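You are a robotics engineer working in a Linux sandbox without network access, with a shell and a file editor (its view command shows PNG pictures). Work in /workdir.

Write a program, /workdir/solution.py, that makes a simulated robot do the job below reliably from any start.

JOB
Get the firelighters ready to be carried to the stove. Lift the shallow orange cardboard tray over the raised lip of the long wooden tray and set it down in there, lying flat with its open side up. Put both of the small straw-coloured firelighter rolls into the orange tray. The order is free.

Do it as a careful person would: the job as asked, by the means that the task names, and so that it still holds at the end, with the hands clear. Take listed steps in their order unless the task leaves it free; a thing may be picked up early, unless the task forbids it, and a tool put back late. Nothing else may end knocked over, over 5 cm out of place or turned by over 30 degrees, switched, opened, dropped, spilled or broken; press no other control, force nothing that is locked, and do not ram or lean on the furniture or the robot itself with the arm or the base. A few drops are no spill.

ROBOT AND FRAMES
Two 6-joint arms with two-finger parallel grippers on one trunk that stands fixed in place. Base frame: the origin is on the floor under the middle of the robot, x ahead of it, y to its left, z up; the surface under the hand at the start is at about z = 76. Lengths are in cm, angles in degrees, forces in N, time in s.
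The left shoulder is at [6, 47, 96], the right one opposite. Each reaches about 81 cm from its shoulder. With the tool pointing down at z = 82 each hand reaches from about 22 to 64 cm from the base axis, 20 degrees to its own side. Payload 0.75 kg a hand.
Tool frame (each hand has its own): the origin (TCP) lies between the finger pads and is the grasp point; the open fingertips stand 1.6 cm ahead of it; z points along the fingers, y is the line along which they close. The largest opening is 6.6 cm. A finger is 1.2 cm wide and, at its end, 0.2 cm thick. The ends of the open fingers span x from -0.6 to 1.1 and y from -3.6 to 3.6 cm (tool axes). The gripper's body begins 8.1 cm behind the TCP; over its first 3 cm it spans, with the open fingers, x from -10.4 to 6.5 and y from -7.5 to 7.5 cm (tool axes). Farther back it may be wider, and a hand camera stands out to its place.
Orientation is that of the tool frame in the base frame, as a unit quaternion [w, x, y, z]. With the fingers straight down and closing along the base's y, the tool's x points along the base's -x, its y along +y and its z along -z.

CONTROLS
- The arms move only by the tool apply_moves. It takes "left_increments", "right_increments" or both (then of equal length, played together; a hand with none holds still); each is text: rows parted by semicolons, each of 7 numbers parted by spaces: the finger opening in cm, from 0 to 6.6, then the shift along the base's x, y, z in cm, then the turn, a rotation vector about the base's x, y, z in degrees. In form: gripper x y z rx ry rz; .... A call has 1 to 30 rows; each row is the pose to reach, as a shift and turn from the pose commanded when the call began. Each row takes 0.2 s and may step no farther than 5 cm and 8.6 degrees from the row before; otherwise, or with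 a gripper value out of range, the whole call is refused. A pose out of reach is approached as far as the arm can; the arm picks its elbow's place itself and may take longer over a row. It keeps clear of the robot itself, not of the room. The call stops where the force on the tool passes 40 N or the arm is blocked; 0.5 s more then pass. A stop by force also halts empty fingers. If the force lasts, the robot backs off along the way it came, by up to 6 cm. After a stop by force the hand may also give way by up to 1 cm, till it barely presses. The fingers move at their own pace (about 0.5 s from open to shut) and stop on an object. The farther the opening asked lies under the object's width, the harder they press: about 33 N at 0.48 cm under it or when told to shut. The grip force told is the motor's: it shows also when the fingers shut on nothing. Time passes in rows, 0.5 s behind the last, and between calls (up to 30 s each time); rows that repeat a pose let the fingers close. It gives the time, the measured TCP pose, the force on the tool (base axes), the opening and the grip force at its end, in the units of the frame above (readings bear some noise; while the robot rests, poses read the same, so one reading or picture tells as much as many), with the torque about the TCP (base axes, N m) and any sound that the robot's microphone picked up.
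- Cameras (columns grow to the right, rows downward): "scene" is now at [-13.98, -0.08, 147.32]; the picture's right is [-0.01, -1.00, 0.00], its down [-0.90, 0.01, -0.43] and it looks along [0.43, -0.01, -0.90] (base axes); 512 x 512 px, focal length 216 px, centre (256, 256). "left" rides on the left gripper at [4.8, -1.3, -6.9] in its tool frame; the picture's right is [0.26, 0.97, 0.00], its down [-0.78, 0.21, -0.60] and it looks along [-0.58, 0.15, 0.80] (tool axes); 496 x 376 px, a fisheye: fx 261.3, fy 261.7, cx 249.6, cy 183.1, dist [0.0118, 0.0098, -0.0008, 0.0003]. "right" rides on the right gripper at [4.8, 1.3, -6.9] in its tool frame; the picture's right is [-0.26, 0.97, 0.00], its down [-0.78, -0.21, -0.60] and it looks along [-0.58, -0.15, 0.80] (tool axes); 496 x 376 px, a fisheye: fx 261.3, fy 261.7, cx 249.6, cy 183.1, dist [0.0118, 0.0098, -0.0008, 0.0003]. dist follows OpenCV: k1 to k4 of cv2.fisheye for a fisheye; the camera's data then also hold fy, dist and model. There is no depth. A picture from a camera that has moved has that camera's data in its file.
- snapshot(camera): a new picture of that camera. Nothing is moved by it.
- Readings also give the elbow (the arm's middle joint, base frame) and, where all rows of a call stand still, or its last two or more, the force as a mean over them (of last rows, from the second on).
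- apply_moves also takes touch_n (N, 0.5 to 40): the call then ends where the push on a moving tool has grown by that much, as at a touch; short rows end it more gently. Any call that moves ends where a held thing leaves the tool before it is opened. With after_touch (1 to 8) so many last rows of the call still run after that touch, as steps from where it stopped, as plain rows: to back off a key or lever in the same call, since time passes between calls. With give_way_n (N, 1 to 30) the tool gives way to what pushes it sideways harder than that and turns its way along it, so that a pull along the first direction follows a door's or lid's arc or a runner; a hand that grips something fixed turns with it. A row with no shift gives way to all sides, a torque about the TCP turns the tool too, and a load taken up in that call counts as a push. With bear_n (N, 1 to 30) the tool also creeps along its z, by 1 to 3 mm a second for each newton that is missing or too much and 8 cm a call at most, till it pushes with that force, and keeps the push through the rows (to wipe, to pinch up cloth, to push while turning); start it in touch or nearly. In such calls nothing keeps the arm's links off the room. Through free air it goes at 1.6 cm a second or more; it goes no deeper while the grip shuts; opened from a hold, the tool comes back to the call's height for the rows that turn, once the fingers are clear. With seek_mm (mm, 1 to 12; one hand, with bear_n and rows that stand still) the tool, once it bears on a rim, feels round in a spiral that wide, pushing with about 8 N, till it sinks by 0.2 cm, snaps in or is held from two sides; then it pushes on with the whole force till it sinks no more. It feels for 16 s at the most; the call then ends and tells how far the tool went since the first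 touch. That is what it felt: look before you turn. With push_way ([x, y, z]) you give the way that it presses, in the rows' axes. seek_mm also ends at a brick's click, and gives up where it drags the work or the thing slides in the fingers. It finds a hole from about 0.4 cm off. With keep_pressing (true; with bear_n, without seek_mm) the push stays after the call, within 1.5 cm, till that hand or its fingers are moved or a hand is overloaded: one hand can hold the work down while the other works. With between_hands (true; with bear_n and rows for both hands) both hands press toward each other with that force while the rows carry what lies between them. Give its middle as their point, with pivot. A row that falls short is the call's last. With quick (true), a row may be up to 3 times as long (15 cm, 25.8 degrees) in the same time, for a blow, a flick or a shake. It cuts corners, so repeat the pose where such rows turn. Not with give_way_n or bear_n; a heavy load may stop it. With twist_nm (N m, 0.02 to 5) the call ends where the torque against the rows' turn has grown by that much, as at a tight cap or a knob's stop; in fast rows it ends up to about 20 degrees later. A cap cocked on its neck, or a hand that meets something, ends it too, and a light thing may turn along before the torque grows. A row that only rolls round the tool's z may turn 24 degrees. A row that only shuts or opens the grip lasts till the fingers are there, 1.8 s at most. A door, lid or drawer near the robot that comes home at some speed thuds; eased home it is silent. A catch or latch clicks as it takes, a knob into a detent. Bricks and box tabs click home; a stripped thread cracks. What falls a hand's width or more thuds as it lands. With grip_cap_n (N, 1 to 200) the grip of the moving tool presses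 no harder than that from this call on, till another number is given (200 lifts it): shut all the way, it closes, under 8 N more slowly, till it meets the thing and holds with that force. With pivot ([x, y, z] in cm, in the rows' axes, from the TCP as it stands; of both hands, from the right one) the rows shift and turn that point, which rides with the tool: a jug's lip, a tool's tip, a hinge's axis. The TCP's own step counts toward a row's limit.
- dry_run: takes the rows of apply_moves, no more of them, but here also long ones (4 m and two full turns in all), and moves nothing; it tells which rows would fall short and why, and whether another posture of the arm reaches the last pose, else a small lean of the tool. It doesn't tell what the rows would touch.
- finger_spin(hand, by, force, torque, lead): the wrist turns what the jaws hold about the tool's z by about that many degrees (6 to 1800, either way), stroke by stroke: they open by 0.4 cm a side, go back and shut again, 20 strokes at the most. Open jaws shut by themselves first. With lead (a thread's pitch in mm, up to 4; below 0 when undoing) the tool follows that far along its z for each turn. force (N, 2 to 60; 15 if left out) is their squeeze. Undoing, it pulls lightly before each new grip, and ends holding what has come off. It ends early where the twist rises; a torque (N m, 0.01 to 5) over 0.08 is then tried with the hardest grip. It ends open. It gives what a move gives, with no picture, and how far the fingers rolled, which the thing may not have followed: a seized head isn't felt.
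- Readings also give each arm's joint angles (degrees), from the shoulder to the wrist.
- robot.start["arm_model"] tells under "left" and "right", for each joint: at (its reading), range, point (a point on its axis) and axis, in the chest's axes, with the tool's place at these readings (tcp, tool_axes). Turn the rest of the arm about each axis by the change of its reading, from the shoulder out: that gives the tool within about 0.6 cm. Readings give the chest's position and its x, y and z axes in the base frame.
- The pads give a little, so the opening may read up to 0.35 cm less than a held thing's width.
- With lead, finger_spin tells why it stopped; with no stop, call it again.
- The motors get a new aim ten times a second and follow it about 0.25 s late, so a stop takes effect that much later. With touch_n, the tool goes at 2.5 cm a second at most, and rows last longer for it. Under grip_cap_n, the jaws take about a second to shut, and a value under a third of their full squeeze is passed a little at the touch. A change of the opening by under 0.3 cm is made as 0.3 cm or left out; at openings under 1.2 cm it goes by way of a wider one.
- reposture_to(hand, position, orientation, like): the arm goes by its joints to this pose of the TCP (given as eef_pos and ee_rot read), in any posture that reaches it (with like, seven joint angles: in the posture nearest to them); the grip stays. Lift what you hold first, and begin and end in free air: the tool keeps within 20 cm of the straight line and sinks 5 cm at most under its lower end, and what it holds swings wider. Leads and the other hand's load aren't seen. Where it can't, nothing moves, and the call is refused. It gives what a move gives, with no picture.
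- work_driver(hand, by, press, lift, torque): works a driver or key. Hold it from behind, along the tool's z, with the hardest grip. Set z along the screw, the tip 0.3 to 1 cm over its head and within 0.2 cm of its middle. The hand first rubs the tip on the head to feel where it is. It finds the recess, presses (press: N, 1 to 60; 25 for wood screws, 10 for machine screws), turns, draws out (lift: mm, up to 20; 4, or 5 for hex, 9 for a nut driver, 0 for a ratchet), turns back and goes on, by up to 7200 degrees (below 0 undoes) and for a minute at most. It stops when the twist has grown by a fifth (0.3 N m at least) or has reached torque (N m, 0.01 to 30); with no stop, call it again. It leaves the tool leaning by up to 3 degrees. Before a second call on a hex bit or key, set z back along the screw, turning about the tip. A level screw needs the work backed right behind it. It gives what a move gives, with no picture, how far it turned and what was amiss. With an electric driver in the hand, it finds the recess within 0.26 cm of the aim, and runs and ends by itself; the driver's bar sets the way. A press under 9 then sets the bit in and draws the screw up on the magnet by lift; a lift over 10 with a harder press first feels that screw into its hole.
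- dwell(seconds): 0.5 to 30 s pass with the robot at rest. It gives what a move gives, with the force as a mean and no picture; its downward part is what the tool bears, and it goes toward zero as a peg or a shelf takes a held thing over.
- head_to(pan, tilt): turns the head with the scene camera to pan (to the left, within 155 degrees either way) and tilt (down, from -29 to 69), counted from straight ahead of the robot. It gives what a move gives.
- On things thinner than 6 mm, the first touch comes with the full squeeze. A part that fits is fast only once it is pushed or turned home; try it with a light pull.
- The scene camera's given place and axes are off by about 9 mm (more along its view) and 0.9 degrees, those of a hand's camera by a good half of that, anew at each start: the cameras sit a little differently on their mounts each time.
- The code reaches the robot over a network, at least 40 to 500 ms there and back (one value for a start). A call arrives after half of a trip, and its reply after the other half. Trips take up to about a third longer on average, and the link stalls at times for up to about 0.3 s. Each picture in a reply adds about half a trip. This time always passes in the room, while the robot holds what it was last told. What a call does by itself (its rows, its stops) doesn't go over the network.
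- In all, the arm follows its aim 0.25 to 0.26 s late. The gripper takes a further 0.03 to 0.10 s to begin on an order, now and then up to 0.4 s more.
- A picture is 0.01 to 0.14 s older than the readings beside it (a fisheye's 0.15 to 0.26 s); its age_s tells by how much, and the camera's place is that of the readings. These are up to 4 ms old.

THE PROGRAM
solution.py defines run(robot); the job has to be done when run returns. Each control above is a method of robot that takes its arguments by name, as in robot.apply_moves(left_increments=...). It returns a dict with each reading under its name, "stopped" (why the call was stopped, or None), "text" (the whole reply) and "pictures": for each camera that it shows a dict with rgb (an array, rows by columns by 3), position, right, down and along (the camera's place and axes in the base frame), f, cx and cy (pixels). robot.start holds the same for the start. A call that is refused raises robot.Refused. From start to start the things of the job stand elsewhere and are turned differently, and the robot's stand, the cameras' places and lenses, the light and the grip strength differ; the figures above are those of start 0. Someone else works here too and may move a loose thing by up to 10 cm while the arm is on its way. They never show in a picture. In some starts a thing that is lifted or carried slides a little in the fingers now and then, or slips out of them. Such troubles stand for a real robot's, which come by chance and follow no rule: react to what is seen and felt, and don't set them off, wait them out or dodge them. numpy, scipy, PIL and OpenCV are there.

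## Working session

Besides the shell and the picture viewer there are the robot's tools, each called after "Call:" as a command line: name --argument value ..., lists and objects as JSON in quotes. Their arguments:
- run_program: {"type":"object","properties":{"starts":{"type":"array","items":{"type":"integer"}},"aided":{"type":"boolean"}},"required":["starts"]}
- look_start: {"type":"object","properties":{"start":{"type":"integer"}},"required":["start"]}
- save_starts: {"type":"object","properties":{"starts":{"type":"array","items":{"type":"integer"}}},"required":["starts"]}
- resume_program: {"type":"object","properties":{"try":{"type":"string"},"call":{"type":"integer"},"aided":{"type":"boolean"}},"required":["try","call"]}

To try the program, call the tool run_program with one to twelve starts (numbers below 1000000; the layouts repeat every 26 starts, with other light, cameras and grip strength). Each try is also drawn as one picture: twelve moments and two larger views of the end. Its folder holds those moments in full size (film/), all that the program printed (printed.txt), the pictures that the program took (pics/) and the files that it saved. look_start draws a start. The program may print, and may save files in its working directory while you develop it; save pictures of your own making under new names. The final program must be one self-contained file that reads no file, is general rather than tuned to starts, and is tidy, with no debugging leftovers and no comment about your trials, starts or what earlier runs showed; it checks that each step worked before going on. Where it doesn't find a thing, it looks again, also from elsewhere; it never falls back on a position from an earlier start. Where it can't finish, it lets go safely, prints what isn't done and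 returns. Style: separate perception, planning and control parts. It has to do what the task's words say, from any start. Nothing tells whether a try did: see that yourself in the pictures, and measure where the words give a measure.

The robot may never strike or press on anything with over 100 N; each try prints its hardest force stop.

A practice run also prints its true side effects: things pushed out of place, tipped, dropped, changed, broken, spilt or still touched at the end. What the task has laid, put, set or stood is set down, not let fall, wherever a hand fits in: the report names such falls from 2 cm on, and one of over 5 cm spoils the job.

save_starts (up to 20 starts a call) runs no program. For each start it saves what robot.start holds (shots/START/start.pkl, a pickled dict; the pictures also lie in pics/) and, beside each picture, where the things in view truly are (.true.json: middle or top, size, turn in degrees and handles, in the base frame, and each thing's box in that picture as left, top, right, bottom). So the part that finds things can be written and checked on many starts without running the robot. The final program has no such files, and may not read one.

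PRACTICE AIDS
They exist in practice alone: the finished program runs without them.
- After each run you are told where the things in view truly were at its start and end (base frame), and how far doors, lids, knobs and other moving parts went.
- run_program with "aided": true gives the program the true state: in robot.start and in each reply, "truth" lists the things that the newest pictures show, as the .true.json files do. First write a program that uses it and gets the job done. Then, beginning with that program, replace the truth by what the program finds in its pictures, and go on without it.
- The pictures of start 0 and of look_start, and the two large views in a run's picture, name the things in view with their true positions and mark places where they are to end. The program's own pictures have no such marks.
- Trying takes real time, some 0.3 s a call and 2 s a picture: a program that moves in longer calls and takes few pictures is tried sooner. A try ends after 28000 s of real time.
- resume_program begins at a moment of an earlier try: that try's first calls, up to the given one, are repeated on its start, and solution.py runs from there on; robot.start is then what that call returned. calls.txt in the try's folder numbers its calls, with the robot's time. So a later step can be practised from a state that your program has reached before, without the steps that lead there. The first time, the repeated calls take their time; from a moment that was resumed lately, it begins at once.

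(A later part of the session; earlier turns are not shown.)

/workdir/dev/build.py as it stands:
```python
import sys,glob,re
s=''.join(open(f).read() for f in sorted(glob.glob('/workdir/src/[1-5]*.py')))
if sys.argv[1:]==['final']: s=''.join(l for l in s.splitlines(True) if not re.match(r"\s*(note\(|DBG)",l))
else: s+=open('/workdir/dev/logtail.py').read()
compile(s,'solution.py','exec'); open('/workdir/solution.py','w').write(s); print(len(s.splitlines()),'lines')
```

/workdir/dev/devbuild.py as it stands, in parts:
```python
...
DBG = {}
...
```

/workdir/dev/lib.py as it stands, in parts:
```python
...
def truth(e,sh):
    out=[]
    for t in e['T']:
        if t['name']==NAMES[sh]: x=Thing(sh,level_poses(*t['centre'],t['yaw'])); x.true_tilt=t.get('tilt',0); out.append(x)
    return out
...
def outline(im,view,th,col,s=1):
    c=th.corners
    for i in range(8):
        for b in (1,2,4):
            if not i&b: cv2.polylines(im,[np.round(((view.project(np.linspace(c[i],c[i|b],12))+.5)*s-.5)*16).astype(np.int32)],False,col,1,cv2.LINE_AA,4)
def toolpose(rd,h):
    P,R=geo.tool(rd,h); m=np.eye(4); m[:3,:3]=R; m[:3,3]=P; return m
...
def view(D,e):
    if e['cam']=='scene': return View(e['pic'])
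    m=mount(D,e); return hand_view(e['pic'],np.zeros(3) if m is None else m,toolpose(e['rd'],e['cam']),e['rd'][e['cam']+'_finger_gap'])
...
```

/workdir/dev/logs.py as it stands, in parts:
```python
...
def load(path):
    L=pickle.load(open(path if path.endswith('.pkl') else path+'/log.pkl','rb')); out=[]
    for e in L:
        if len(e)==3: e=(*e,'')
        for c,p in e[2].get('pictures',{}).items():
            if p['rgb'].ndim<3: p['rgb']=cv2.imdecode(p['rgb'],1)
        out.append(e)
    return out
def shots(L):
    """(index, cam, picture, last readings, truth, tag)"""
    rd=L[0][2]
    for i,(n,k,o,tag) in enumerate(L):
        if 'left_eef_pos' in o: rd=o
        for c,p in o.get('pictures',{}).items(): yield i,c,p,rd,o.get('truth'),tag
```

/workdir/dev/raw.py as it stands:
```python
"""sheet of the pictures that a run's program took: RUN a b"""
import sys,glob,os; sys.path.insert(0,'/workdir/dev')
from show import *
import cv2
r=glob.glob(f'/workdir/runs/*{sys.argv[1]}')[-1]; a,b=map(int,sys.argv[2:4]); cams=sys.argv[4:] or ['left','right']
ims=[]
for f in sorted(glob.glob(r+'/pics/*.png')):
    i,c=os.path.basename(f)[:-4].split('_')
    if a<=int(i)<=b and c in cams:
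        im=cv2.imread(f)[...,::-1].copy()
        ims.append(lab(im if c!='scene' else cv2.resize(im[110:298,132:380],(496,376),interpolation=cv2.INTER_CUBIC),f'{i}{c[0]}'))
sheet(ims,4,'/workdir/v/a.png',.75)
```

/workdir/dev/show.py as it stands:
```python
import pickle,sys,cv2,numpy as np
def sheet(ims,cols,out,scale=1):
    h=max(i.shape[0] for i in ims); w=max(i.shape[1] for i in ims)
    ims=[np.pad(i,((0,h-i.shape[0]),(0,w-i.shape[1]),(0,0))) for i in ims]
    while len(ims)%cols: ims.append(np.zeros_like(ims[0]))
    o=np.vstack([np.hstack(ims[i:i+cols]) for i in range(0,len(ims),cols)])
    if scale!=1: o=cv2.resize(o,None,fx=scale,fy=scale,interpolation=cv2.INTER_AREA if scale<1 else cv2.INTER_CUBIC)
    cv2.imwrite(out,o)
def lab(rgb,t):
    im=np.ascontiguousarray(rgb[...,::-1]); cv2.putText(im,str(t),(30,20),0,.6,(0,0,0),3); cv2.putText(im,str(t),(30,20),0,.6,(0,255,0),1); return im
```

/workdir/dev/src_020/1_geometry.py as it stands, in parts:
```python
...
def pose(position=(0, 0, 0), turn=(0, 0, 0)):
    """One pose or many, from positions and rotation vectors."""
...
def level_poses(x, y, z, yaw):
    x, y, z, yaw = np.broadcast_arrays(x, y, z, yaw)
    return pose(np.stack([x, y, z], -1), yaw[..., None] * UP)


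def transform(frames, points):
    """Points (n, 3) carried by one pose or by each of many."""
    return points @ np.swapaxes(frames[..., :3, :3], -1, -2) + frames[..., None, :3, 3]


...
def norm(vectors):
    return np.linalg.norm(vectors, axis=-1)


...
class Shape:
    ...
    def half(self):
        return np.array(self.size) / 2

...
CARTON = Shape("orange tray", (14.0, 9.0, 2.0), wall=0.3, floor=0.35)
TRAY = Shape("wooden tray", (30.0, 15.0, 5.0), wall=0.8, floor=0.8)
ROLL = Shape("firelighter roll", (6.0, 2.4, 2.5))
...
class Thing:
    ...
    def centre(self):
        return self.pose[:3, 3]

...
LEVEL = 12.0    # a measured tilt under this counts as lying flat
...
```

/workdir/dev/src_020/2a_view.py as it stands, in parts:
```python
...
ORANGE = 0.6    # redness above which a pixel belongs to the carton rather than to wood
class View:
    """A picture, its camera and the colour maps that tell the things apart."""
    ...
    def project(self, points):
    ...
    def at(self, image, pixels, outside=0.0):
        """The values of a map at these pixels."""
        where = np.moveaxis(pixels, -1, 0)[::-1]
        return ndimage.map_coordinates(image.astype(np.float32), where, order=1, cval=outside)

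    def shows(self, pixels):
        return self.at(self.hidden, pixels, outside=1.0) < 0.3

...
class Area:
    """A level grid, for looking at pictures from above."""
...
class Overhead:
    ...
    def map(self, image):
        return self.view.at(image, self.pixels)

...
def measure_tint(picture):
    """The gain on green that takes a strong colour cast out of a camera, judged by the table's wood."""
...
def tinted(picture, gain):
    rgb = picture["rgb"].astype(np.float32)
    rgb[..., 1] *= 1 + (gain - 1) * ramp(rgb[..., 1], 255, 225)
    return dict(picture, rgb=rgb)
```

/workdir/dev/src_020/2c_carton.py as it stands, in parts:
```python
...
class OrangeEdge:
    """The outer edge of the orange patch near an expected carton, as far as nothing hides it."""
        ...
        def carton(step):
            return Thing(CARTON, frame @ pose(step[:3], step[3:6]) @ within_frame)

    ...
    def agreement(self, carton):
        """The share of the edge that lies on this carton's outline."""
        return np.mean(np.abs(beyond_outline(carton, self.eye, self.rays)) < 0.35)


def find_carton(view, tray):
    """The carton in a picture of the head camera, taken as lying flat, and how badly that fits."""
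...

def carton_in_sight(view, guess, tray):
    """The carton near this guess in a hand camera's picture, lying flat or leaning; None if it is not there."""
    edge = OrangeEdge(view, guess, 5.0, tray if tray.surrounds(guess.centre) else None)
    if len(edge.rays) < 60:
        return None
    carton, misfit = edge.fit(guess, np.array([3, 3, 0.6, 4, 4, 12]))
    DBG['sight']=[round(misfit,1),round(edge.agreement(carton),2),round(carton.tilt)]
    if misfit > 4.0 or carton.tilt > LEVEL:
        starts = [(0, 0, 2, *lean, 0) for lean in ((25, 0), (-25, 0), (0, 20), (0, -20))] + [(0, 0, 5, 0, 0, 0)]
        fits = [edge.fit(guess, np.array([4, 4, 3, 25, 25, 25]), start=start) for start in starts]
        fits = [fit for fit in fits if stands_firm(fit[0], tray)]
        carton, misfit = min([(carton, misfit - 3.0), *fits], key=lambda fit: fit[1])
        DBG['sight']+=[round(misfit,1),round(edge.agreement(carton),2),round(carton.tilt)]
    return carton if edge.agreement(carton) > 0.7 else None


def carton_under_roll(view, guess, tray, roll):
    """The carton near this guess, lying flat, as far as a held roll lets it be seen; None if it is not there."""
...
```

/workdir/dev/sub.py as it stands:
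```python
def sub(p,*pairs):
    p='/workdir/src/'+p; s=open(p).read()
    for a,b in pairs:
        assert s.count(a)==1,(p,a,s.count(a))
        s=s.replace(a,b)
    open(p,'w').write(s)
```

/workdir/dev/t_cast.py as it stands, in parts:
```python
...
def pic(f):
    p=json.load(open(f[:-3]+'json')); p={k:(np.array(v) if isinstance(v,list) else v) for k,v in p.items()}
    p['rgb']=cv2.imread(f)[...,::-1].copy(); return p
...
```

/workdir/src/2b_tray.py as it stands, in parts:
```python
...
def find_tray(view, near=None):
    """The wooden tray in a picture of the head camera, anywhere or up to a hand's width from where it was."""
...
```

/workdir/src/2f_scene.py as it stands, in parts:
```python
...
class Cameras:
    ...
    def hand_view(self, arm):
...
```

```bash
cd /workdir && PYTHONPATH=dev python - <<'E'
from sub import sub
sub('2c_carton.py',("""    return carton if edge.agreement(carton) > 0.7 else None


def carton_under_roll""","""    DBG['share']=share_in_view(view, carton)
    return carton if edge.agreement(carton) > 0.7 and share_in_view(view, carton) > 0.15 else None


def carton_under_roll"""),
("""def carton_in_sight(view, guess, tray):
""","""def share_in_view(view, carton):
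    \"\"\"How much of the carton's floor shows orange; a mere sliver would fit many poses.\"\"\"
    pixels = view.project(transform(carton.pose, Area(np.zeros(3), CARTON.half[:2], 1.0).points))
    return np.mean(view.shows(pixels) & (view.at(view.redness, pixels) > ORANGE))


def carton_in_sight(view, guess, tray):
"""))
E
cd dev && cat logs.py && cat > t_share.py <<'E'
from t_cast import *
from logs import load,shots
from multiprocessing import Pool
def one(r):
    out=[]
    try: L=load(r)
    except Exception: return out
    for i,c,p,rd,T,tag in shots(L):
        if c=='scene' or not T or 'carton' not in tag or rd[c+'_finger_gap']<2.3 or 'load' in tag: continue
        e=dict(T=T,rd=rd,cam=c,pic=p); ca=truth(e,CARTON)
        if not ca: continue
        ca=ca[0]; v=hand_view(p,np.zeros(3),toolpose(rd,c),rd[c+'_finger_gap'])
        tr=truth(e,TRAY) or [Thing(TRAY,pose((200,0,78.5)))]
        DBG['share']=np.nan; seen=carton_in_sight(v,ca,tr[0])
        out.append((round(float(DBG['share']),2),r[14:],i,c,tag,seen is not None))
    return out
if __name__=='__main__':
    cv2.setNumThreads(1)
    r='/workdir/runs/020_start68/pics/'; tr=Thing(TRAY,level_poses(42.6,15,78.5,92)); g=Thing(CARTON,level_poses(39.4,-14.9,77,-62))
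    for i in (8,10,13):
        DBG['share']=np.nan; s=carton_in_sight(View(pic(r+f'{i:03d}_right.png')),g,tr); print(i,s and s.centre,DBG['sight'],DBG['share'])
        g=s or g
    with Pool(2) as p: O=sum(p.map(one,sorted(glob.glob('/workdir/runs/0*'))),[])
    print(len(O),sum(np.isnan(o[0]) for o in O)); O=sorted(o for o in O if not np.isnan(o[0])); print(np.percentile([o[0] for o in O],[1,5,25,50]))
    for o in O[:16]: print(o)
E
time python t_share.py
```

```text
import pickle,cv2,numpy as np,glob
def load(path):
    L=pickle.load(open(path if path.endswith('.pkl') else path+'/log.pkl','rb')); out=[]
    for e in L:
        if len(e)==3: e=(*e,'')
        for c,p in e[2].get('pictures',{}).items():
            if p['rgb'].ndim<3: p['rgb']=cv2.imdecode(p['rgb'],1)
        out.append(e)
    return out
def shots(L):
    """(index, cam, picture, last readings, truth, tag)"""
    rd=L[0][2]
    for i,(n,k,o,tag) in enumerate(L):
        if 'left_eef_pos' in o: rd=o
        for c,p in o.get('pictures',{}).items(): yield i,c,p,rd,o.get('truth'),tag
8 [ 39.71 -15.27  79.99] [np.float64(13.1), np.float64(0.87), 3, np.float64(7.0), np.float64(0.94), 30] 0.7266666666666667
10 None [np.float64(8.0), np.float64(1.0), 36, np.float64(4.3), np.float64(1.0), 36] 0.11333333333333333
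13 None [np.float64(29.6), np.float64(0.88), 33, np.float64(11.4), np.float64(0.91), 48] 0.02
0 0Traceback (most recent call last):
  File "/workdir/dev/t_share.py", line 24, in <module>
    print(len(O),sum(np.isnan(o[0]) for o in O)); O=sorted(o for o in O if not np.isnan(o[0])); print(np.percentile([o[0] for o in O],[1,5,25,50]))
                                                                                                      ~~~~~~~~~~~~~^^^^^^^^^^^^^^^^^^^^^^^^^^^^^^^
    return _quantile_unchecked(
        a, q, axis, out, overwrite_input, method, keepdims, weights)
    return _ureduce(a,
                    func=_quantile_ureduce_func,
    ...<5 lines>...
                    overwrite_input=overwrite_input,
                    method=method)
    r = func(a, **kwargs)
    result = _quantile(arr,
                       quantiles=q,
    ...<2 lines>...
                       out=out,
                       weights=wgt)
    slices_having_nans = np.isnan(arr[-1, ...])
                                  ~~~^^^^^^^^^
IndexError: index -1 is out of bounds for axis 0 with size 0

real	0m8.029s
user	0m12.232s
sys	0m1.266s
```

```bash
cd /workdir/dev && python - <<'E'
from logs import *
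import collections
print(collections.Counter(tag for r in sorted(glob.glob('/workdir/runs/018*'))[:3] for *_,tag in shots(load(r))))
E
sed -i "s/or 'carton' not in tag or rd\[c+'_finger_gap'\]<2.3 or 'load' in tag: continue/or not ('inspect' in tag or 'come_over' in tag or 'sight' in tag) or 'sight_place' in tag or rd[c+'_finger_gap']<2.3: continue/" t_share.py; cat logtail.py
```

```text
Counter({'move/bring/line_up/sight_place/hand_view': 22, 'move/come_over/sight/hand_view': 21, 'survey/head_view': 13, '': 9, 'move/inspect/look_at/hand_view': 9, 'move/bring/line_up/sight_place/head_view': 8, 'move/bring/carry/hand_view': 5, 'move/bring/hand_view': 4})


DBG = {}
_P = []
def note(kind, job, *a):
    import copy
    r = lambda v: np.round(np.asarray(v, float), 1).tolist()
    th = lambda t: None if t is None else (r(t.centre), round(t.yaw), round(t.tilt))
    s = job.scene; d = {'offset': r(job.link.offset[:2])}
    if kind in ('survey', 'inspect'):
        d.update(tray=th(s.tray), carton=th(s.carton), packed=[th(x) for x in s.packed], loose=[th(x) for x in s.loose])
        if kind == 'survey': d.update(tsc=[float(x[0]) for x in DBG.get('tray', [])[:2]], cc=[float(x[0]) for x in DBG.get('carton', [])[:2]], spots=[(float(l), r(p)) for l, p in DBG.get('spots', [])])
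        else: d.update(f=[(r(p), np.round(f, 2).tolist()) for p, f in DBG.pop('f', []) if f[0] > .1])
    elif kind == 'carton': d.update(seen=th(a[0]), was=th(s.carton), fit=r(DBG.pop('sight', [])))
    elif kind == 'roll': d.update(seen=th(a[0]), was=th(a[1]), f=[(r(p), np.round(f, 2).tolist()) for p, f in DBG.pop('f', []) if f[0] > .1])
    elif kind == 'plan':
        t = a[0]; tool = t.thing.pose @ t.grasp
        d.update(hand=t.hand, thing=t.thing.shape.name, at=th(t.thing), to=th(Thing(t.thing.shape, t.place)), into=t.container and t.container.shape.name, cost=round(float(t.cost), 1), opening=float(t.opening), lean=round(float(norm(lean_and_heading(tool)[0]))))
    elif kind == 'load': d.update(load=th(a[0]), grasp=r(a[1].grasp[:3, 3]), fit=r(DBG.pop('held', [])), rise=round(float(DBG.pop('rise', 0)), 2))
    elif kind == 'carried': d.update(seen=th(a[0]), load=th(a[1]), fit=r(DBG.pop('carried', [])))
    else: d.update(v=r(a[0]))
    _P[0].notes.append((len(_P[0].log) - 1, kind, d))
class _Proxy:
    def __init__(s, robot):
        for h in (*HANDS, 'scene'):
            if h not in robot.start.setdefault('pictures', {}): robot.start['pictures'][h] = robot.snapshot(camera=h)['pictures'][h]
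        s._r = robot; s.start = robot.start; s.Refused = robot.Refused; s.log = [('start', {}, s._pack(robot.start), '')]; s.notes = []
    def _pack(s, o):
        o = dict(o); o['pictures'] = {c: dict(p, rgb=cv2.imencode('.png', p['rgb'])[1]) for c, p in o.get('pictures', {}).items()}; return o
    def __getattr__(s, name):
        def f(**k):
            import sys
            o = getattr(s._r, name)(**k)
            fr = sys._getframe(); names = []
            while fr: names.append(fr.f_code.co_name); fr = fr.f_back
            tag = '/'.join([n for n in names[::-1] if n not in ('f', 'call', '<module>', 'run', '_run', 'follow', 'go', '_run_code', '_run_module_as_main', 'picture')][-5:])
            s.log.append((name, k, s._pack(o), tag))
            return o
        return f
_run = run
def run(robot):
    import pickle
    p = _Proxy(robot); _P[:] = [p]
    try: _run(p)
    finally: pickle.dump(p.log, open('log.pkl', 'wb')); pickle.dump(p.notes, open('notes.pkl', 'wb'))
```

```bash
cd /workdir/dev && python - <<'E'
s=open('t_share.py').read()
s=s.replace("        ca=ca[0]; v=","        if 'come_over' in tag and (rd[c+'_finger_gap']>4.0 and rd[c+'_finger_gap']<6.2 or norm((toolpose(rd,c)[:3,3]-ca[0].centre)[:2])>11 or min([norm((toolpose(rd,c)[:3,3]-x.centre)[:2]) for x in truth(e,ROLL)]+[99])<4): continue\n        ca=ca[0]; v=")
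s=s.replace("out.append((round(float(DBG['share']),2),r[14:],i,c,tag,seen is not None))","out.append((round(float(DBG['share']),2),r[14:],i,c,tag[-24:],seen and round(seen.tilt),ca.true_tilt,[round(float(x),1) for x in DBG.get('sight',[])]))")
s+="    print('tilted')\n    for o in O:\n        if o[5] and o[5]>LEVEL: print(o)\n"
open('t_share.py','w').write(s)
E
time python t_share.py
```

```text
8 [ 39.71 -15.27  79.99] [np.float64(13.1), np.float64(0.87), 3, np.float64(7.0), np.float64(0.94), 30] 0.7266666666666667
10 None [np.float64(8.0), np.float64(1.0), 36, np.float64(4.3), np.float64(1.0), 36] 0.11333333333333333
13 None [np.float64(29.6), np.float64(0.88), 33, np.float64(11.4), np.float64(0.91), 48] 0.02
347 0
[0.53 0.62 0.73 0.82]
(0.43, '018_start45', 6, 'right', 'ome_over/sight/hand_view', 2, 0, [0.4, 1.0, 2.0])
(0.45, '018_start1018', 26, 'left', 'ome_over/sight/hand_view', 3, 0, [7.1, 1.0, 3.0, 4.1, 1.0, 3.0])
(0.53, '010_start9', 9, 'right', 'ome_over/sight/hand_view', 3, 0, [1.1, 1.0, 3.0])
(0.53, '015_start40', 8, 'right', 'ome_over/sight/hand_view', 2, 0, [0.6, 1.0, 2.0])
(0.53, '018_start46', 8, 'right', 'ome_over/sight/hand_view', 2, 0, [1.3, 1.0, 2.0])
(0.54, '010_start9', 11, 'right', 'ome_over/sight/hand_view', 2, 0, [0.8, 1.0, 2.0])
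(0.55, '008_start9', 9, 'right', 'ome_over/sight/hand_view', 3, 0, [1.1, 1.0, 3.0])
(0.56, '015_start43', 35, 'right', 'ome_over/sight/hand_view', 1, 0, [1.2, 1.0, 1.0])
(0.56, '018_start1013', 83, 'left', 'nspect/look_at/hand_view', 2, 0, [1.2, 1.0, 2.0])
(0.57, '008_start19', 9, 'left', 'ome_over/sight/hand_view', 3, 0, [1.2, 1.0, 3.0])
(0.57, '010_start4', 40, 'left', 'ome_over/sight/hand_view', 3, 0, [2.1, 1.0, 3.0])
(0.57, '014_start29', 30, 'left', 'nspect/look_at/hand_view', 4, 0, [1.7, 1.0, 4.0])
(0.58, '012_start29', 68, 'left', 'nspect/look_at/hand_view', 3, 0, [1.6, 1.0, 3.0])
(0.6, '008_start19', 11, 'left', 'ome_over/sight/hand_view', 3, 0, [1.0, 1.0, 3.0])
(0.6, '012_start30', 82, 'left', 'nspect/look_at/hand_view', 1, 0, [1.0, 1.0, 1.0])
(0.61, '018_start51', 85, 'left', 'nspect/look_at/hand_view', 2, 0, [1.1, 1.0, 2.0])
tilted
(0.66, '018_start1011', 73, 'left', 'nspect/look_at/hand_view', 13, 0, [9.3, 0.9, 2.0, 5.7, 1.0, 13.0])
(0.83, '018_start1011', 28, 'left', 'nspect/look_at/hand_view', 28, 0, [23.8, 0.9, 4.0, 10.5, 0.9, 28.0])
real	0m15.152s
user	0m25.705s
sys	0m0.601s
```

```bash
cd /workdir && sed -i 's/share_in_view(view, carton) > 0.15/share_in_view(view, carton) > 0.25/' src/2c_carton.py && cd dev && cat > t_68.py <<'E'
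from t_cast import *
r='/workdir/runs/020_start68/pics/'; tr=Thing(TRAY,level_poses(42.6,15,78.5,92)); ims=[]
tint=measure_tint(pic(r+'000_right.png')); print(tint)
for i,g in ((8,Thing(CARTON,level_poses(39.4,-14.9,77,-62))),(24,Thing(CARTON,level_poses(33.5,-16,77,-62)))):
  for t in (0,1):
    p=pic(r+f'{i:03d}_right.png'); v=View(tinted(p,tint) if t else p)
    s=carton_in_sight(v,g,tr); print(i,t,s and s.centre,np.array(DBG['sight']))
    im=cv2.imread(r+f'{i:03d}_right.png')
    for x,y in v.project(v.eye+OrangeEdge(v,g,5.0).rays*20): cv2.circle(im,(int(x),int(y)),1,(255,0,0),-1)
    outline(im,v,s,(0,200,0)); ims.append(im)
cv2.imwrite('/workdir/v/a.png',np.vstack([np.hstack(ims[:2]),np.hstack(ims[2:])]))
E
python t_68.py; sed -n 176,215p ../src/2a_view.py
```

```text
1.012293
8 0 [ 39.71 -15.27  79.99] [13.1   0.87  3.    7.    0.94 30.  ]
8 1 [ 40.28 -14.97  75.88] [18.2   0.77  5.   15.2   0.77  5.  ]
24 0 [ 31.88 -15.58  75.82] [8.1  0.94 2.   5.1  0.94 2.  ]
24 1 [ 31.9  -15.54  75.7 ] [6.   0.97 1.   3.   0.97 1.  ]

    def busy(self):
        """Where there is anything but plain wood."""
        return (smoothed(self.roughness, 0.4 / self.area.cell) > 0.055) | ~self.seen

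    def dark(self):
        """Where it is much darker than the lit table top, or a little darker and greyer, as behind clear plastic."""
        red, warmth = np.log(self.map(self.view.rgb[..., 0]) + 30), self.map(self.view.warmth)
        grey = (red < np.percentile(red, 70) - 0.17) & (warmth < np.median(warmth) - 0.03)
        return (self.shading < np.percentile(self.shading, 70) - 0.42) | grey | ~self.seen

    def off_table(self):
        """The floor and the robot's deck in front of the table's edge."""
        lower = ndimage.binary_closing(self.dark() | self.covered_by(DECK, 0.0), np.ones((7, 1)), border_value=1)
        depth = ndimage.median_filter(np.logical_and.accumulate(lower, axis=0).sum(0), int(40 / self.area.cell))
        return np.arange(len(lower))[:, None] < depth


def measure_tint(picture):
    """The gain on green that takes a strong colour cast out of a camera, judged by the table's wood."""
    view = View(picture)
    top = Overhead(view, Area(WORK_MIDDLE, (14, 30), 0.5))
    red, green, blue = (top.map(channel) for channel in np.moveaxis(smoothed(view.rgb, 1.0), -1, 0))
    wood = top.seen & (red < 248) & (top.map(view.warmth) > 0.25) & (np.abs(top.map(view.redness) - WOOD) < 0.18)
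    if wood.mean() < 0.05:
        return 1.0
    gain = np.median((red - WOOD * (red - blue + 8))[wood] / green[wood])
    return gain - np.clip(gain - 1, -0.02, 0.02)


def tinted(picture, gain):
    rgb = picture["rgb"].astype(np.float32)
    rgb[..., 1] *= 1 + (gain - 1) * ramp(rgb[..., 1], 255, 225)
    return dict(picture, rgb=rgb)
```

View /workdir/v/a.png

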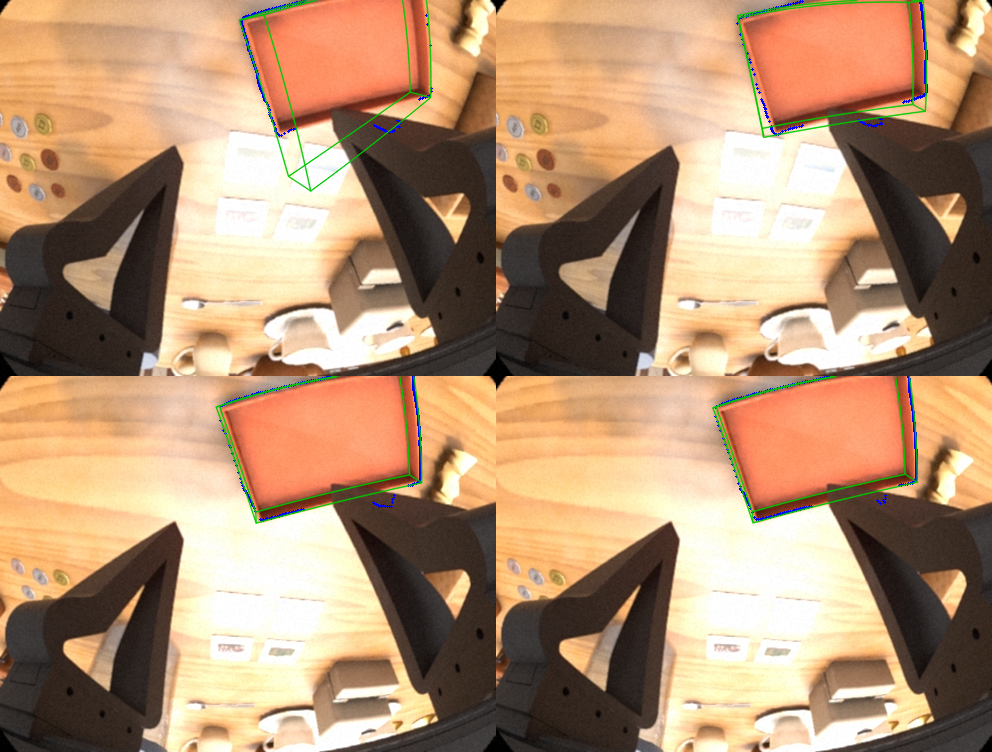

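```bash
cd /workdir/dev && cat > t_moves.py <<'E'
from t_cast import *
from multiprocessing import Pool
def one(s):
    r=glob.glob(f'/workdir/runs/0[12][90]_start{s}')[0]; fs=sorted(glob.glob(r+'/pics/*.png')); sc=[f for f in fs if 'scene' in f]
    tint=measure_tint(pic(sc[0])); tray=None; out=[]
    for f in fs[3:]:
        n=os.path.basename(f)[:-4]
        if 'scene' not in f: out.append(n[4]); continue
        v=View(tinted(pic(f),tint)); tray=find_tray(v,tray) or tray; c,m=find_carton(v,tray)
        out.append(f' {int(n[:3])}:'+('-' if c is None else f'({c.centre[0]:.0f},{c.centre[1]:.0f})')+' ')
    return s,''.join(out)
if __name__=='__main__':
    for s,o in Pool(2).map(one,(57,65,68,72,73,75,76,77,78)): print(s,o)
E
python t_moves.py; cd ..; python dev/raw.py 020_start72 5 75 left right
```

```text
57  5:(39,-7) ll 16:(40,-2) lllll 34:(58,20) l 37:(57,20) ll 47:(50,19) lllll 73:(49,19) lllll 97:(48,20) 
65  5:(44,-17) rrrr 18:(44,-9) r 21:(41,-8) r 29:(38,-7) llll 43:(53,17) l 46:(52,16) ll 57:(49,15) lllll 82:(49,15) l 88:(49,15) lllll 111:(48,16) 
68  5:(42,-15) rrr 21:(33,-16) rrrr 35:(41,-16) r 38:(36,-14) r 46:(34,-13) lllll 65:(56,20) l 68:(50,19) ll 78:(46,16) lllll 100:(46,17) ll 108:(46,17) rrr 121:(46,17) r 124:(46,17)  130:(46,17) l 134:(46,17) l 138:(46,17) lllll 158:(45,17) 
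72  5:(48,-14) rrrr 19:(52,-3) r 22:(46,-2) r 30:(44,-2) ll 39:(46,-8) rrrr 53:(52,-4) r 56:(47,-3) r 64:(44,-3) lllll 81:(55,18) l 84:(53,17) ll 93:(47,17) lllll 115:(46,17) rrr 126:(46,17) r 129:(46,17)  135:(46,17) l 139:(46,17) lllll 160:(45,17) 
73  5:(41,-11) ll 16:(34,-11) llll 32:(52,16) l 35:(49,15) ll 46:(46,14) lllll 72:(45,14) lllll 94:(45,14) 
75  5:(48,-14) rr 14:(40,-11) rrrr 28:(53,8) r 31:(48,8) rr 42:(44,6) lllll 68:(44,6) lllll 93:(44,7) 
76  5:(49,-12) l 16:(49,-12) rr 25:(48,-19) rrrr 38:(63,1) r 41:(56,1) r 50:(53,0) llll 66:(58,23) l 69:(57,22) ll 79:(50,21) lllll 101:(49,21) lllll 122:(49,21) 
77  5:(39,-16) rr 14:(35,-22) rrrr 30:(45,-12) r 33:(41,-10) r 40:(38,-10) llll 54:(54,11) l 57:(53,11) ll 68:(47,10) lllll 91:(47,11) lllll 114:(46,11) 
78  5:(37,-13)  7:(37,-13)  9:(37,-13)  11:(37,-13) rrrr 25:(44,-7) r 28:(39,-7) r 36:(37,-6)  38:(37,-6)  40:(37,-6)  42:(37,-6) lllll 59:(49,16) l 62:(47,16) ll 73:(43,14)  75:(43,14)  77:(43,14)  79:(44,14) ll 89:(43,14) lllll 114:(43,14) lllll 135:(43,15) 
```

```bash
cd /workdir && python dev/build.py final && python dev/lint.py; grep -n "DBG\|note(\|open(\|truth" solution.py; awk 'length>120' solution.py; diff dev/final_020.py solution.py
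```

```text
1827 lines
unused global run
undefined corner
undefined bit
468c468
<     score, (x, y, yaw) = max(fits, key=lambda fit: fit[0])
---
>     score, (x, y, yaw) = max(fits, key=lambda fit: fit[0] - (0.008 * norm(fit[1][:2] - near.centre[:2]) if near else 0))
471a472,487
> def measure_head_error(picture):
>     """How far the head camera sits off its given place along its view, from the size at which it sees the tray."""
>     view = View(picture)
>     tray = find_tray(view)
>     if tray is None:
>         return None
>     eye, ray, scores = view.eye, tray.centre - view.eye, {}
>     for error in np.arange(-6, 6.1, 0.5):
>         view.eye = eye + error * view.axes[2]
>         x, y, _ = view.eye + ray * (tray.centre[2] - view.eye[2]) / ray[2]
>         [(_, spot)] = best_tray_poses(view, (x, y, tray.yaw), (1.2, 0.8, 1.5), (0.4, 0.4, 1.5), 2.0, 0.8)
>         [(score, _)] = best_tray_poses(view, spot, (0.3, 0.3, 1), (0.15, 0.15, 0.5), 1.0, 0.6)
>         scores[error] = score - 0.002 * error ** 2
>     return max(scores, key=scores.get)
> 
> 
597a614,619
> def share_in_view(view, carton):
>     """How much of the carton's floor shows orange; a mere sliver would fit many poses."""
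>     pixels = view.project(transform(carton.pose, Area(np.zeros(3), CARTON.half[:2], 1.0).points))
>     return np.mean(view.shows(pixels) & (view.at(view.redness, pixels) > ORANGE))
> 
> 
609c631
<     return carton if edge.agreement(carton) > 0.7 else None
---
>     return carton if edge.agreement(carton) > 0.7 and share_in_view(view, carton) > 0.25 else None
983c1005
<         self.mount_errors = {}
---
>         self.head_error, self.mount_errors = None, {}
991c1013,1016
<         return View(self.picture("scene"))
---
>         picture = self.picture("scene")
>         if self.head_error is None:
>             self.head_error = measure_head_error(picture)
>         return View(picture, (0, 0, self.head_error or 0))
```

Call:
run_program --starts '[71,68,80,81]'

```text
start 71: the program ran to its end; ended at 198 s after 116 calls; force stops 0; side effects: none; picture: runs/022_start71/film.png
truly, at the start (base frame, cm): firelighter carton middle [55.0, 0.8, 77.0], turned -40.0 degrees; kindling tray middle [46.7, 21.8, 78.5], turned -177.0 degrees; firelighter middle [41.7, -15.7, 77.3], turned -179.0 degrees; firelighter middle [43.3, 2.2, 77.3], turned -90.0 degrees; battery tester button middle [67.0, 33.0, 78.4], slid to -0.0 (shut 0.0, open 0.2); photo slide middle [65.0, -18.5, 76.1], turned -90.0 degrees; battery tester middle [69.0, 35.0, 77.3], turned -90.0 degrees; photo slide middle [65.0, -25.0, 76.1], turned -89.0 degrees
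truly, at the end (base frame, cm): firelighter carton middle [44.9, 23.0, 77.8], turned -174.0 degrees; kindling tray middle [46.7, 21.8, 78.5], turned -177.0 degrees; firelighter middle [42.0, 22.7, 78.5], turned -85.0 degrees; firelighter middle [47.8, 23.1, 78.5], turned -85.0 degrees; tin of metal polish middle [46.0, -64.0, 77.1], turned -90.0 degrees
truly, parts that move: battery tester button slides from 0 (shut) to 2 (open) mm: -0 at the start, -0 to -0 on the way, -0 at the end; slide viewer switch turns from 0 (shut) to 24 (open) degrees: -0 at the start, -0 to -0 on the way, -0 at the end; money jar lid turns from 0 (shut) to 110 (open) degrees: -0 at the start, -0 to -0 on the way, -0 at the end; money jar zero button slides from 0 (shut) to 2 (open) mm: -0 at the start, -0 to -0 on the way, -0 at the end; lighter trigger slides from 0 (shut) to 4 (open) mm: -0 at the start, -0 to -0 on the way, -0 at the end
Looking again: the orange tray is not where it was expected
Done: the orange tray lies in the wooden tray with both rolls in it.

start 68: the program ran to its end; ended at 278 s after 131 calls; force stops 0; side effects: none; picture: runs/022_start68/film.png
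truly, at the start (base frame, cm): firelighter carton middle [39.4, -14.9, 77.0], turned -62.0 degrees; kindling tray middle [42.6, 15.0, 78.5], turned 92.0 degrees; firelighter middle [31.8, -3.8, 77.3], turned -3.0 degrees; firelighter middle [23.8, 12.0, 77.3], turned -75.0 degrees; photo slide middle [50.0, -20.0, 76.1], turned -89.0 degrees; photo slide middle [50.0, -13.5, 76.1], turned -90.0 degrees; money jar lid middle [59.9, -32.0, 89.8], turned to -0.0 degrees (shut 0.0, open 110.0); money jar zero button middle [63.0, -32.0, 90.9], slid to -0.0 (shut 0.0, open 0.2); photo slide middle [57.0, -20.0, 76.1], turned -87.0 degrees; photo slide middle [57.0, -13.5, 76.1], turned -92.0 degrees; counting money jar middle [60.5, -32.0, 83.0], turned -90.0 degrees; coin middle [49.0, -41.0, 76.1], turned -30.0 degrees; coin middle [53.0, -41.0, 76.1], turned -30.0 degrees; coin middle [49.5, -44.6, 76.1], turned -30.0 degrees; slide viewer middle [64.3, 0.0, 80.2], turned 90.0 degrees; coin middle [57.1, -41.0, 76.1], turned -30.0 degrees
truly, at the end (base frame, cm): firelighter carton middle [42.3, 16.0, 77.8], turned 89.0 degrees; kindling tray middle [42.6, 15.0, 78.5], turned 92.0 degrees; firelighter middle [41.7, 12.4, 78.5], turned -1.0 degrees; firelighter middle [22.7, 11.2, 77.3], turned -74.0 degrees; tin of metal polish middle [31.0, -59.0, 77.1], turned -90.0 degrees; battery tester button middle [52.0, 38.0, 78.4], slid to -0.0 (shut 0.0, open 0.2); coin middle [49.0, -41.0, 76.1], turned -30.0 degrees; coin middle [49.5, -44.6, 76.1], turned -30.0 degrees; coin middle [48.5, -48.2, 76.1], turned -30.0 degrees; battery tester middle [54.0, 40.0, 77.3], turned -90.0 degrees; money jar lid middle [59.9, -32.0, 89.8], turned to -0.0 degrees (shut 0.0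, open 110.0); coin middle [53.0, -41.0, 76.1], turned -30.0 degrees; coin middle [53.8, -44.6, 76.1], turned -30.0 degrees; money jar zero button middle [63.0, -32.0, 90.9], slid to -0.0 (shut 0.0, open 0.2); coin middle [52.9, -48.2, 76.1], turned -30.0 degrees; photo slide middle [50.0, -20.0, 76.1], turned -89.0 degrees
truly, parts that move: money jar lid turns from 0 (shut) to 110 (open) degrees: -0 at the start, -0 to -0 on the way, -0 at the end; money jar zero button slides from 0 (shut) to 2 (open) mm: -0 at the start, -0 to -0 on the way, -0 at the end; music box lid turns from 0 (shut) to 95 (open) degrees: -0 at the start, -0 to -0 on the way, -0 at the end; slide viewer switch turns from 0 (shut) to 24 (open) degrees: -0 at the start, -0 to -0 on the way, -0 at the end; battery tester button slides from 0 (shut) to 2 (open) mm: -0 at the start, -0 to -0 on the way, -0 at the end
Looking again: the orange tray is not where it was expected
Looking again: the right hand was stopped in row 4 (right hand): the held thing left the tool; the commanded pose is now the measured one
Not done: 1 of the rolls not in the orange tray

start 80: the program ran to its end; ended at 147 s after 90 calls; force stops 0; side effects: none; picture: runs/022_start80/film.png
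truly, at the start (base frame, cm): firelighter carton middle [40.0, -15.2, 77.0], turned -84.0 degrees; kindling tray middle [49.2, 12.3, 78.5], turned 91.0 degrees; firelighter middle [29.7, 2.9, 77.3], turned -152.0 degrees; firelighter middle [36.6, 15.2, 77.3], turned -89.0 degrees; photo slide middle [55.0, -18.5, 76.1], turned -90.0 degrees; photo slide middle [55.0, -25.0, 76.1], turned -89.0 degrees; battery tester button middle [57.0, 33.0, 78.4], slid to -0.0 (shut 0.0, open 0.2); photo slide middle [62.0, -18.5, 76.1], turned -92.0 degrees; battery tester middle [59.0, 35.0, 77.3], turned -90.0 degrees; money jar lid middle [64.9, -37.0, 89.8], turned to -0.0 degrees (shut 0.0, open 110.0); photo slide middle [62.0, -25.0, 76.1], turned -87.0 degrees; rechargeable battery middle [66.0, 27.0, 76.7], turned 180.0 degrees; slide viewer switch middle [71.9, -2.5, 84.9], turned to -0.0 degrees (shut 0.0, open 24.0); money jar zero button middle [68.0, -37.0, 90.9], slid to -0.0 (shut 0.0, open 0.2)
truly, at the end (base frame, cm): firelighter carton middle [48.6, 12.9, 77.8], turned -93.0 degrees; kindling tray middle [49.2, 12.3, 78.5], turned 90.0 degrees; firelighter middle [48.1, 15.8, 78.5], turned -3.0 degrees; firelighter middle [47.9, 9.4, 78.5], turned 177.0 degrees; tin of metal polish middle [36.0, -64.0, 77.1], turned -90.0 degrees; coin middle [54.0, -46.0, 76.1], turned -30.0 degrees; coin middle [54.5, -49.6, 76.1], turned -30.0 degrees; lantern crank middle [38.0, 71.0, 79.4], turned to 0.0 degrees (shut 0.0, open 360.0); coin middle [53.5, -53.2, 76.1], turned -30.0 degrees; money jar lid middle [64.9, -37.0, 89.8], turned to -0.0 degrees (shut 0.0, open 110.0); photo slide middle [55.0, -25.0, 76.1], turned -89.0 degrees; battery tester middle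 [59.0, 35.0, 77.3], turned -90.0 degrees; coin middle [58.0, -46.0, 76.1], turned -30.0 degrees
truly, parts that move: battery tester button slides from 0 (shut) to 2 (open) mm: -0 at the start, -0 to -0 on the way, -0 at the end; money jar lid turns from 0 (shut) to 110 (open) degrees: -0 at the start, -0 to -0 on the way, -0 at the end; slide viewer switch turns from 0 (shut) to 24 (open) degrees: -0 at the start, -0 to -0 on the way, -0 at the end; money jar zero button slides from 0 (shut) to 2 (open) mm: -0 at the start, -0 to -0 on the way, -0 at the end; lantern crank turns from 0 (shut) to 360 (open) degrees: 0 at the start, 0 to 0 on the way, 0 at the end; lighter trigger slides from 0 (shut) to 4 (open) mm: -0 at the start, -0 to -0 on the way, -0 at the end
Done: the orange tray lies in the wooden tray with both rolls in it.

start 81: the program ran to its end; ended at 140 s after 73 calls; force stops 0; side effects: none; picture: runs/022_start81/film.png
truly, at the start (base frame, cm): firelighter carton middle [43.0, -15.0, 77.0], turned -180.0 degrees; kindling tray middle [44.1, 7.2, 78.5], turned -100.0 degrees; firelighter middle [30.0, -8.3, 77.3], turned 113.0 degrees; firelighter middle [23.8, 11.2, 77.3], turned 157.0 degrees; photo slide middle [50.0, -23.5, 76.1], turned -90.0 degrees; photo slide middle [50.0, -30.0, 76.1], turned -89.0 degrees; battery tester button middle [52.0, 28.0, 78.4], slid to -0.0 (shut 0.0, open 0.2); photo slide middle [57.0, -23.5, 76.1], turned -92.0 degrees; money jar lid middle [59.9, -42.0, 89.8], turned to -0.0 degrees (shut 0.0, open 110.0); photo slide middle [57.0, -30.0, 76.1], turned -87.0 degrees; slide viewer switch middle [66.9, -7.5, 84.9], turned to -0.0 degrees (shut 0.0, open 24.0); money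 jar zero button middle [63.0, -42.0, 90.9], slid to -0.0 (shut 0.0, open 0.2); battery tester middle [54.0, 30.0, 77.3], turned -90.0 degrees
truly, at the end (base frame, cm): firelighter carton middle [43.4, 3.4, 77.8], turned 77.0 degrees; kindling tray middle [44.1, 7.2, 78.5], turned -100.0 degrees; firelighter middle [42.6, 0.2, 78.5], turned 167.0 degrees; firelighter middle [43.4, 6.7, 78.5], turned -15.0 degrees; lantern crank middle [33.0, 66.0, 79.4], turned to 0.0 degrees (shut 0.0, open 360.0); photo slide middle [50.0, -30.0, 76.1], turned -89.0 degrees; battery tester button middle [52.0, 28.0, 78.4], slid to -0.0 (shut 0.0, open 0.2); money jar lid middle [59.9, -42.0, 89.8], turned to -0.0 degrees (shut 0.0, open 110.0); nutcracker lever middle [55.0, 61.3, 92.8], turned to -0.0 degrees (shut 0.0, open 61.0); coin middle [49.0, -51.0, 76.1], turned -30.0 degrees; photo slide middle [50.0, -23.5, 76.1], turned -90.0 degrees; wind-up lantern middle [33.0, 73.0, 86.9], turned -90.0 degrees; battery tester middle [54.0, 30.0, 77.3], turned -90.0 degrees; money jar zero button middle [63.0, -42.0, 90.9], slid to -0.0 (shut 0.0, open 0.2); coin middle [49.5, -54.6, 76.1], turned -30.0 degrees; tin of metal polish middle [31.0, -69.0, 77.1], turned -90.0 degrees
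truly, parts that move: battery tester button slides from 0 (shut) to 2 (open) mm: -0 at the start, -0 to -0 on the way, -0 at the end; money jar lid turns from 0 (shut) to 110 (open) degrees: -0 at the start, -0 to -0 on the way, -0 at the end; slide viewer switch turns from 0 (shut) to 24 (open) degrees: -0 at the start, -0 to -0 on the way, -0 at the end; money jar zero button slides from 0 (shut) to 2 (open) mm: -0 at the start, -0 to -0 on the way, -0 at the end; lantern crank turns from 0 (shut) to 360 (open) degrees: 0 at the start, 0 to 0 on the way, 0 at the end; nutcracker lever turns from 0 (shut) to 61 (open) degrees: -0 at the start, -0 to -0 on the way, -0 at the end; lantern switch turns from 0 (shut) to 24 (open) degrees: -0 at the start, -0 to -0 on the way, -0 at the end
Done: the orange tray lies in the wooden tray with both rolls in it.
```

```bash
cd /workdir && ls runs/022_start68/pics/*.png | xargs -n1 basename | tr '\n' ' '; sed -n '80,131p' runs/022_start68/calls.txt | tr '\n' ';'; python - <<'E'
import glob,os,cv2,numpy as np
ims=[]
for f in sorted(glob.glob('runs/022_start68/pics/*.png')):
    i,c=os.path.basename(f)[:-4].split('_')
    if int(i)>=90:
        im=cv2.imread(f)
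        if c=='scene': im=cv2.resize(im[130:318,132:380],(496,376),interpolation=cv2.INTER_CUBIC)
        cv2.putText(im,i+c[0],(8,34),0,1.1,(0,255,0),2); ims.append(cv2.resize(im,None,fx=.55,fy=.55,interpolation=cv2.INTER_AREA))
while len(ims)%6: ims.append(ims[0]*0)
cv2.imwrite('v/a.png',np.vstack([np.hstack(ims[i:i+6]) for i in range(0,len(ims),6)]))
E
```

```text
000_left.png 000_right.png 000_scene.png 005_scene.png 008_right.png 010_right.png 016_right.png 018_right.png 019_scene.png 021_right.png 022_scene.png 024_right.png 030_scene.png 033_left.png 035_left.png 039_scene.png 042_right.png 044_right.png 050_right.png 052_right.png 053_scene.png 055_right.png 056_scene.png 058_right.png 064_scene.png 067_left.png 069_left.png 072_left.png 078_left.png 081_left.png 082_scene.png 084_left.png 085_scene.png 087_left.png 092_left.png 095_scene.png 097_left.png 100_left.png 106_left.png 108_left.png 114_left.png 116_scene.png 118_right.png 120_right.png 129_scene.png 131_left.png 133_scene.png 135_left.png 138_left.png 141_scene.png 143_left.png 146_left.png 149_scene.png 151_left.png 154_left.png 157_scene.png 80 169.6 s apply_moves;81 170.1 s snapshot;82 172.9 s apply_moves;83 176.5 s apply_moves;84 178.7 s apply_moves;85 181.6 s apply_moves;86 182.1 s snapshot;87 184.9 s apply_moves;88 185.3 s snapshot;89 188.2 s apply_moves;90 189.6 s apply_moves;91 192.1 s apply_moves;92 193.8 s apply_moves;93 194.2 s snapshot;94 197.9 s apply_moves;95 198.5 s snapshot;96 205.0 s apply_moves;97 205.4 s snapshot;98 208.2 s apply_moves;99 208.8 s snapshot;100 211.8 s apply_moves;101 214.0 s apply_moves;102 216.8 s apply_moves;103 218.1 s apply_moves;104 220.4 s apply_moves;105 224.7 s apply_moves;106 225.2 s snapshot;107 229.6 s apply_moves;108 230.0 s snapshot;109 233.4 s apply_moves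;110 233.9 s snapshot;111 239.0 s apply_moves;112 239.5 s snapshot;113 241.8 s apply_moves;114 244.3 s apply_moves;115 244.7 s snapshot;116 248.1 s apply_moves;117 248.5 s snapshot;118 253.5 s apply_moves;119 253.9 s snapshot;120 256.2 s apply_moves;121 258.8 s apply_moves;122 259.2 s snapshot;123 262.6 s apply_moves;124 263.0 s snapshot;125 267.9 s apply_moves;126 268.4 s snapshot;127 270.8 s apply_moves;128 273.3 s apply_moves;129 273.7 s snapshot;130 277.1 s apply_moves;131 277.6 s snapshot;
```

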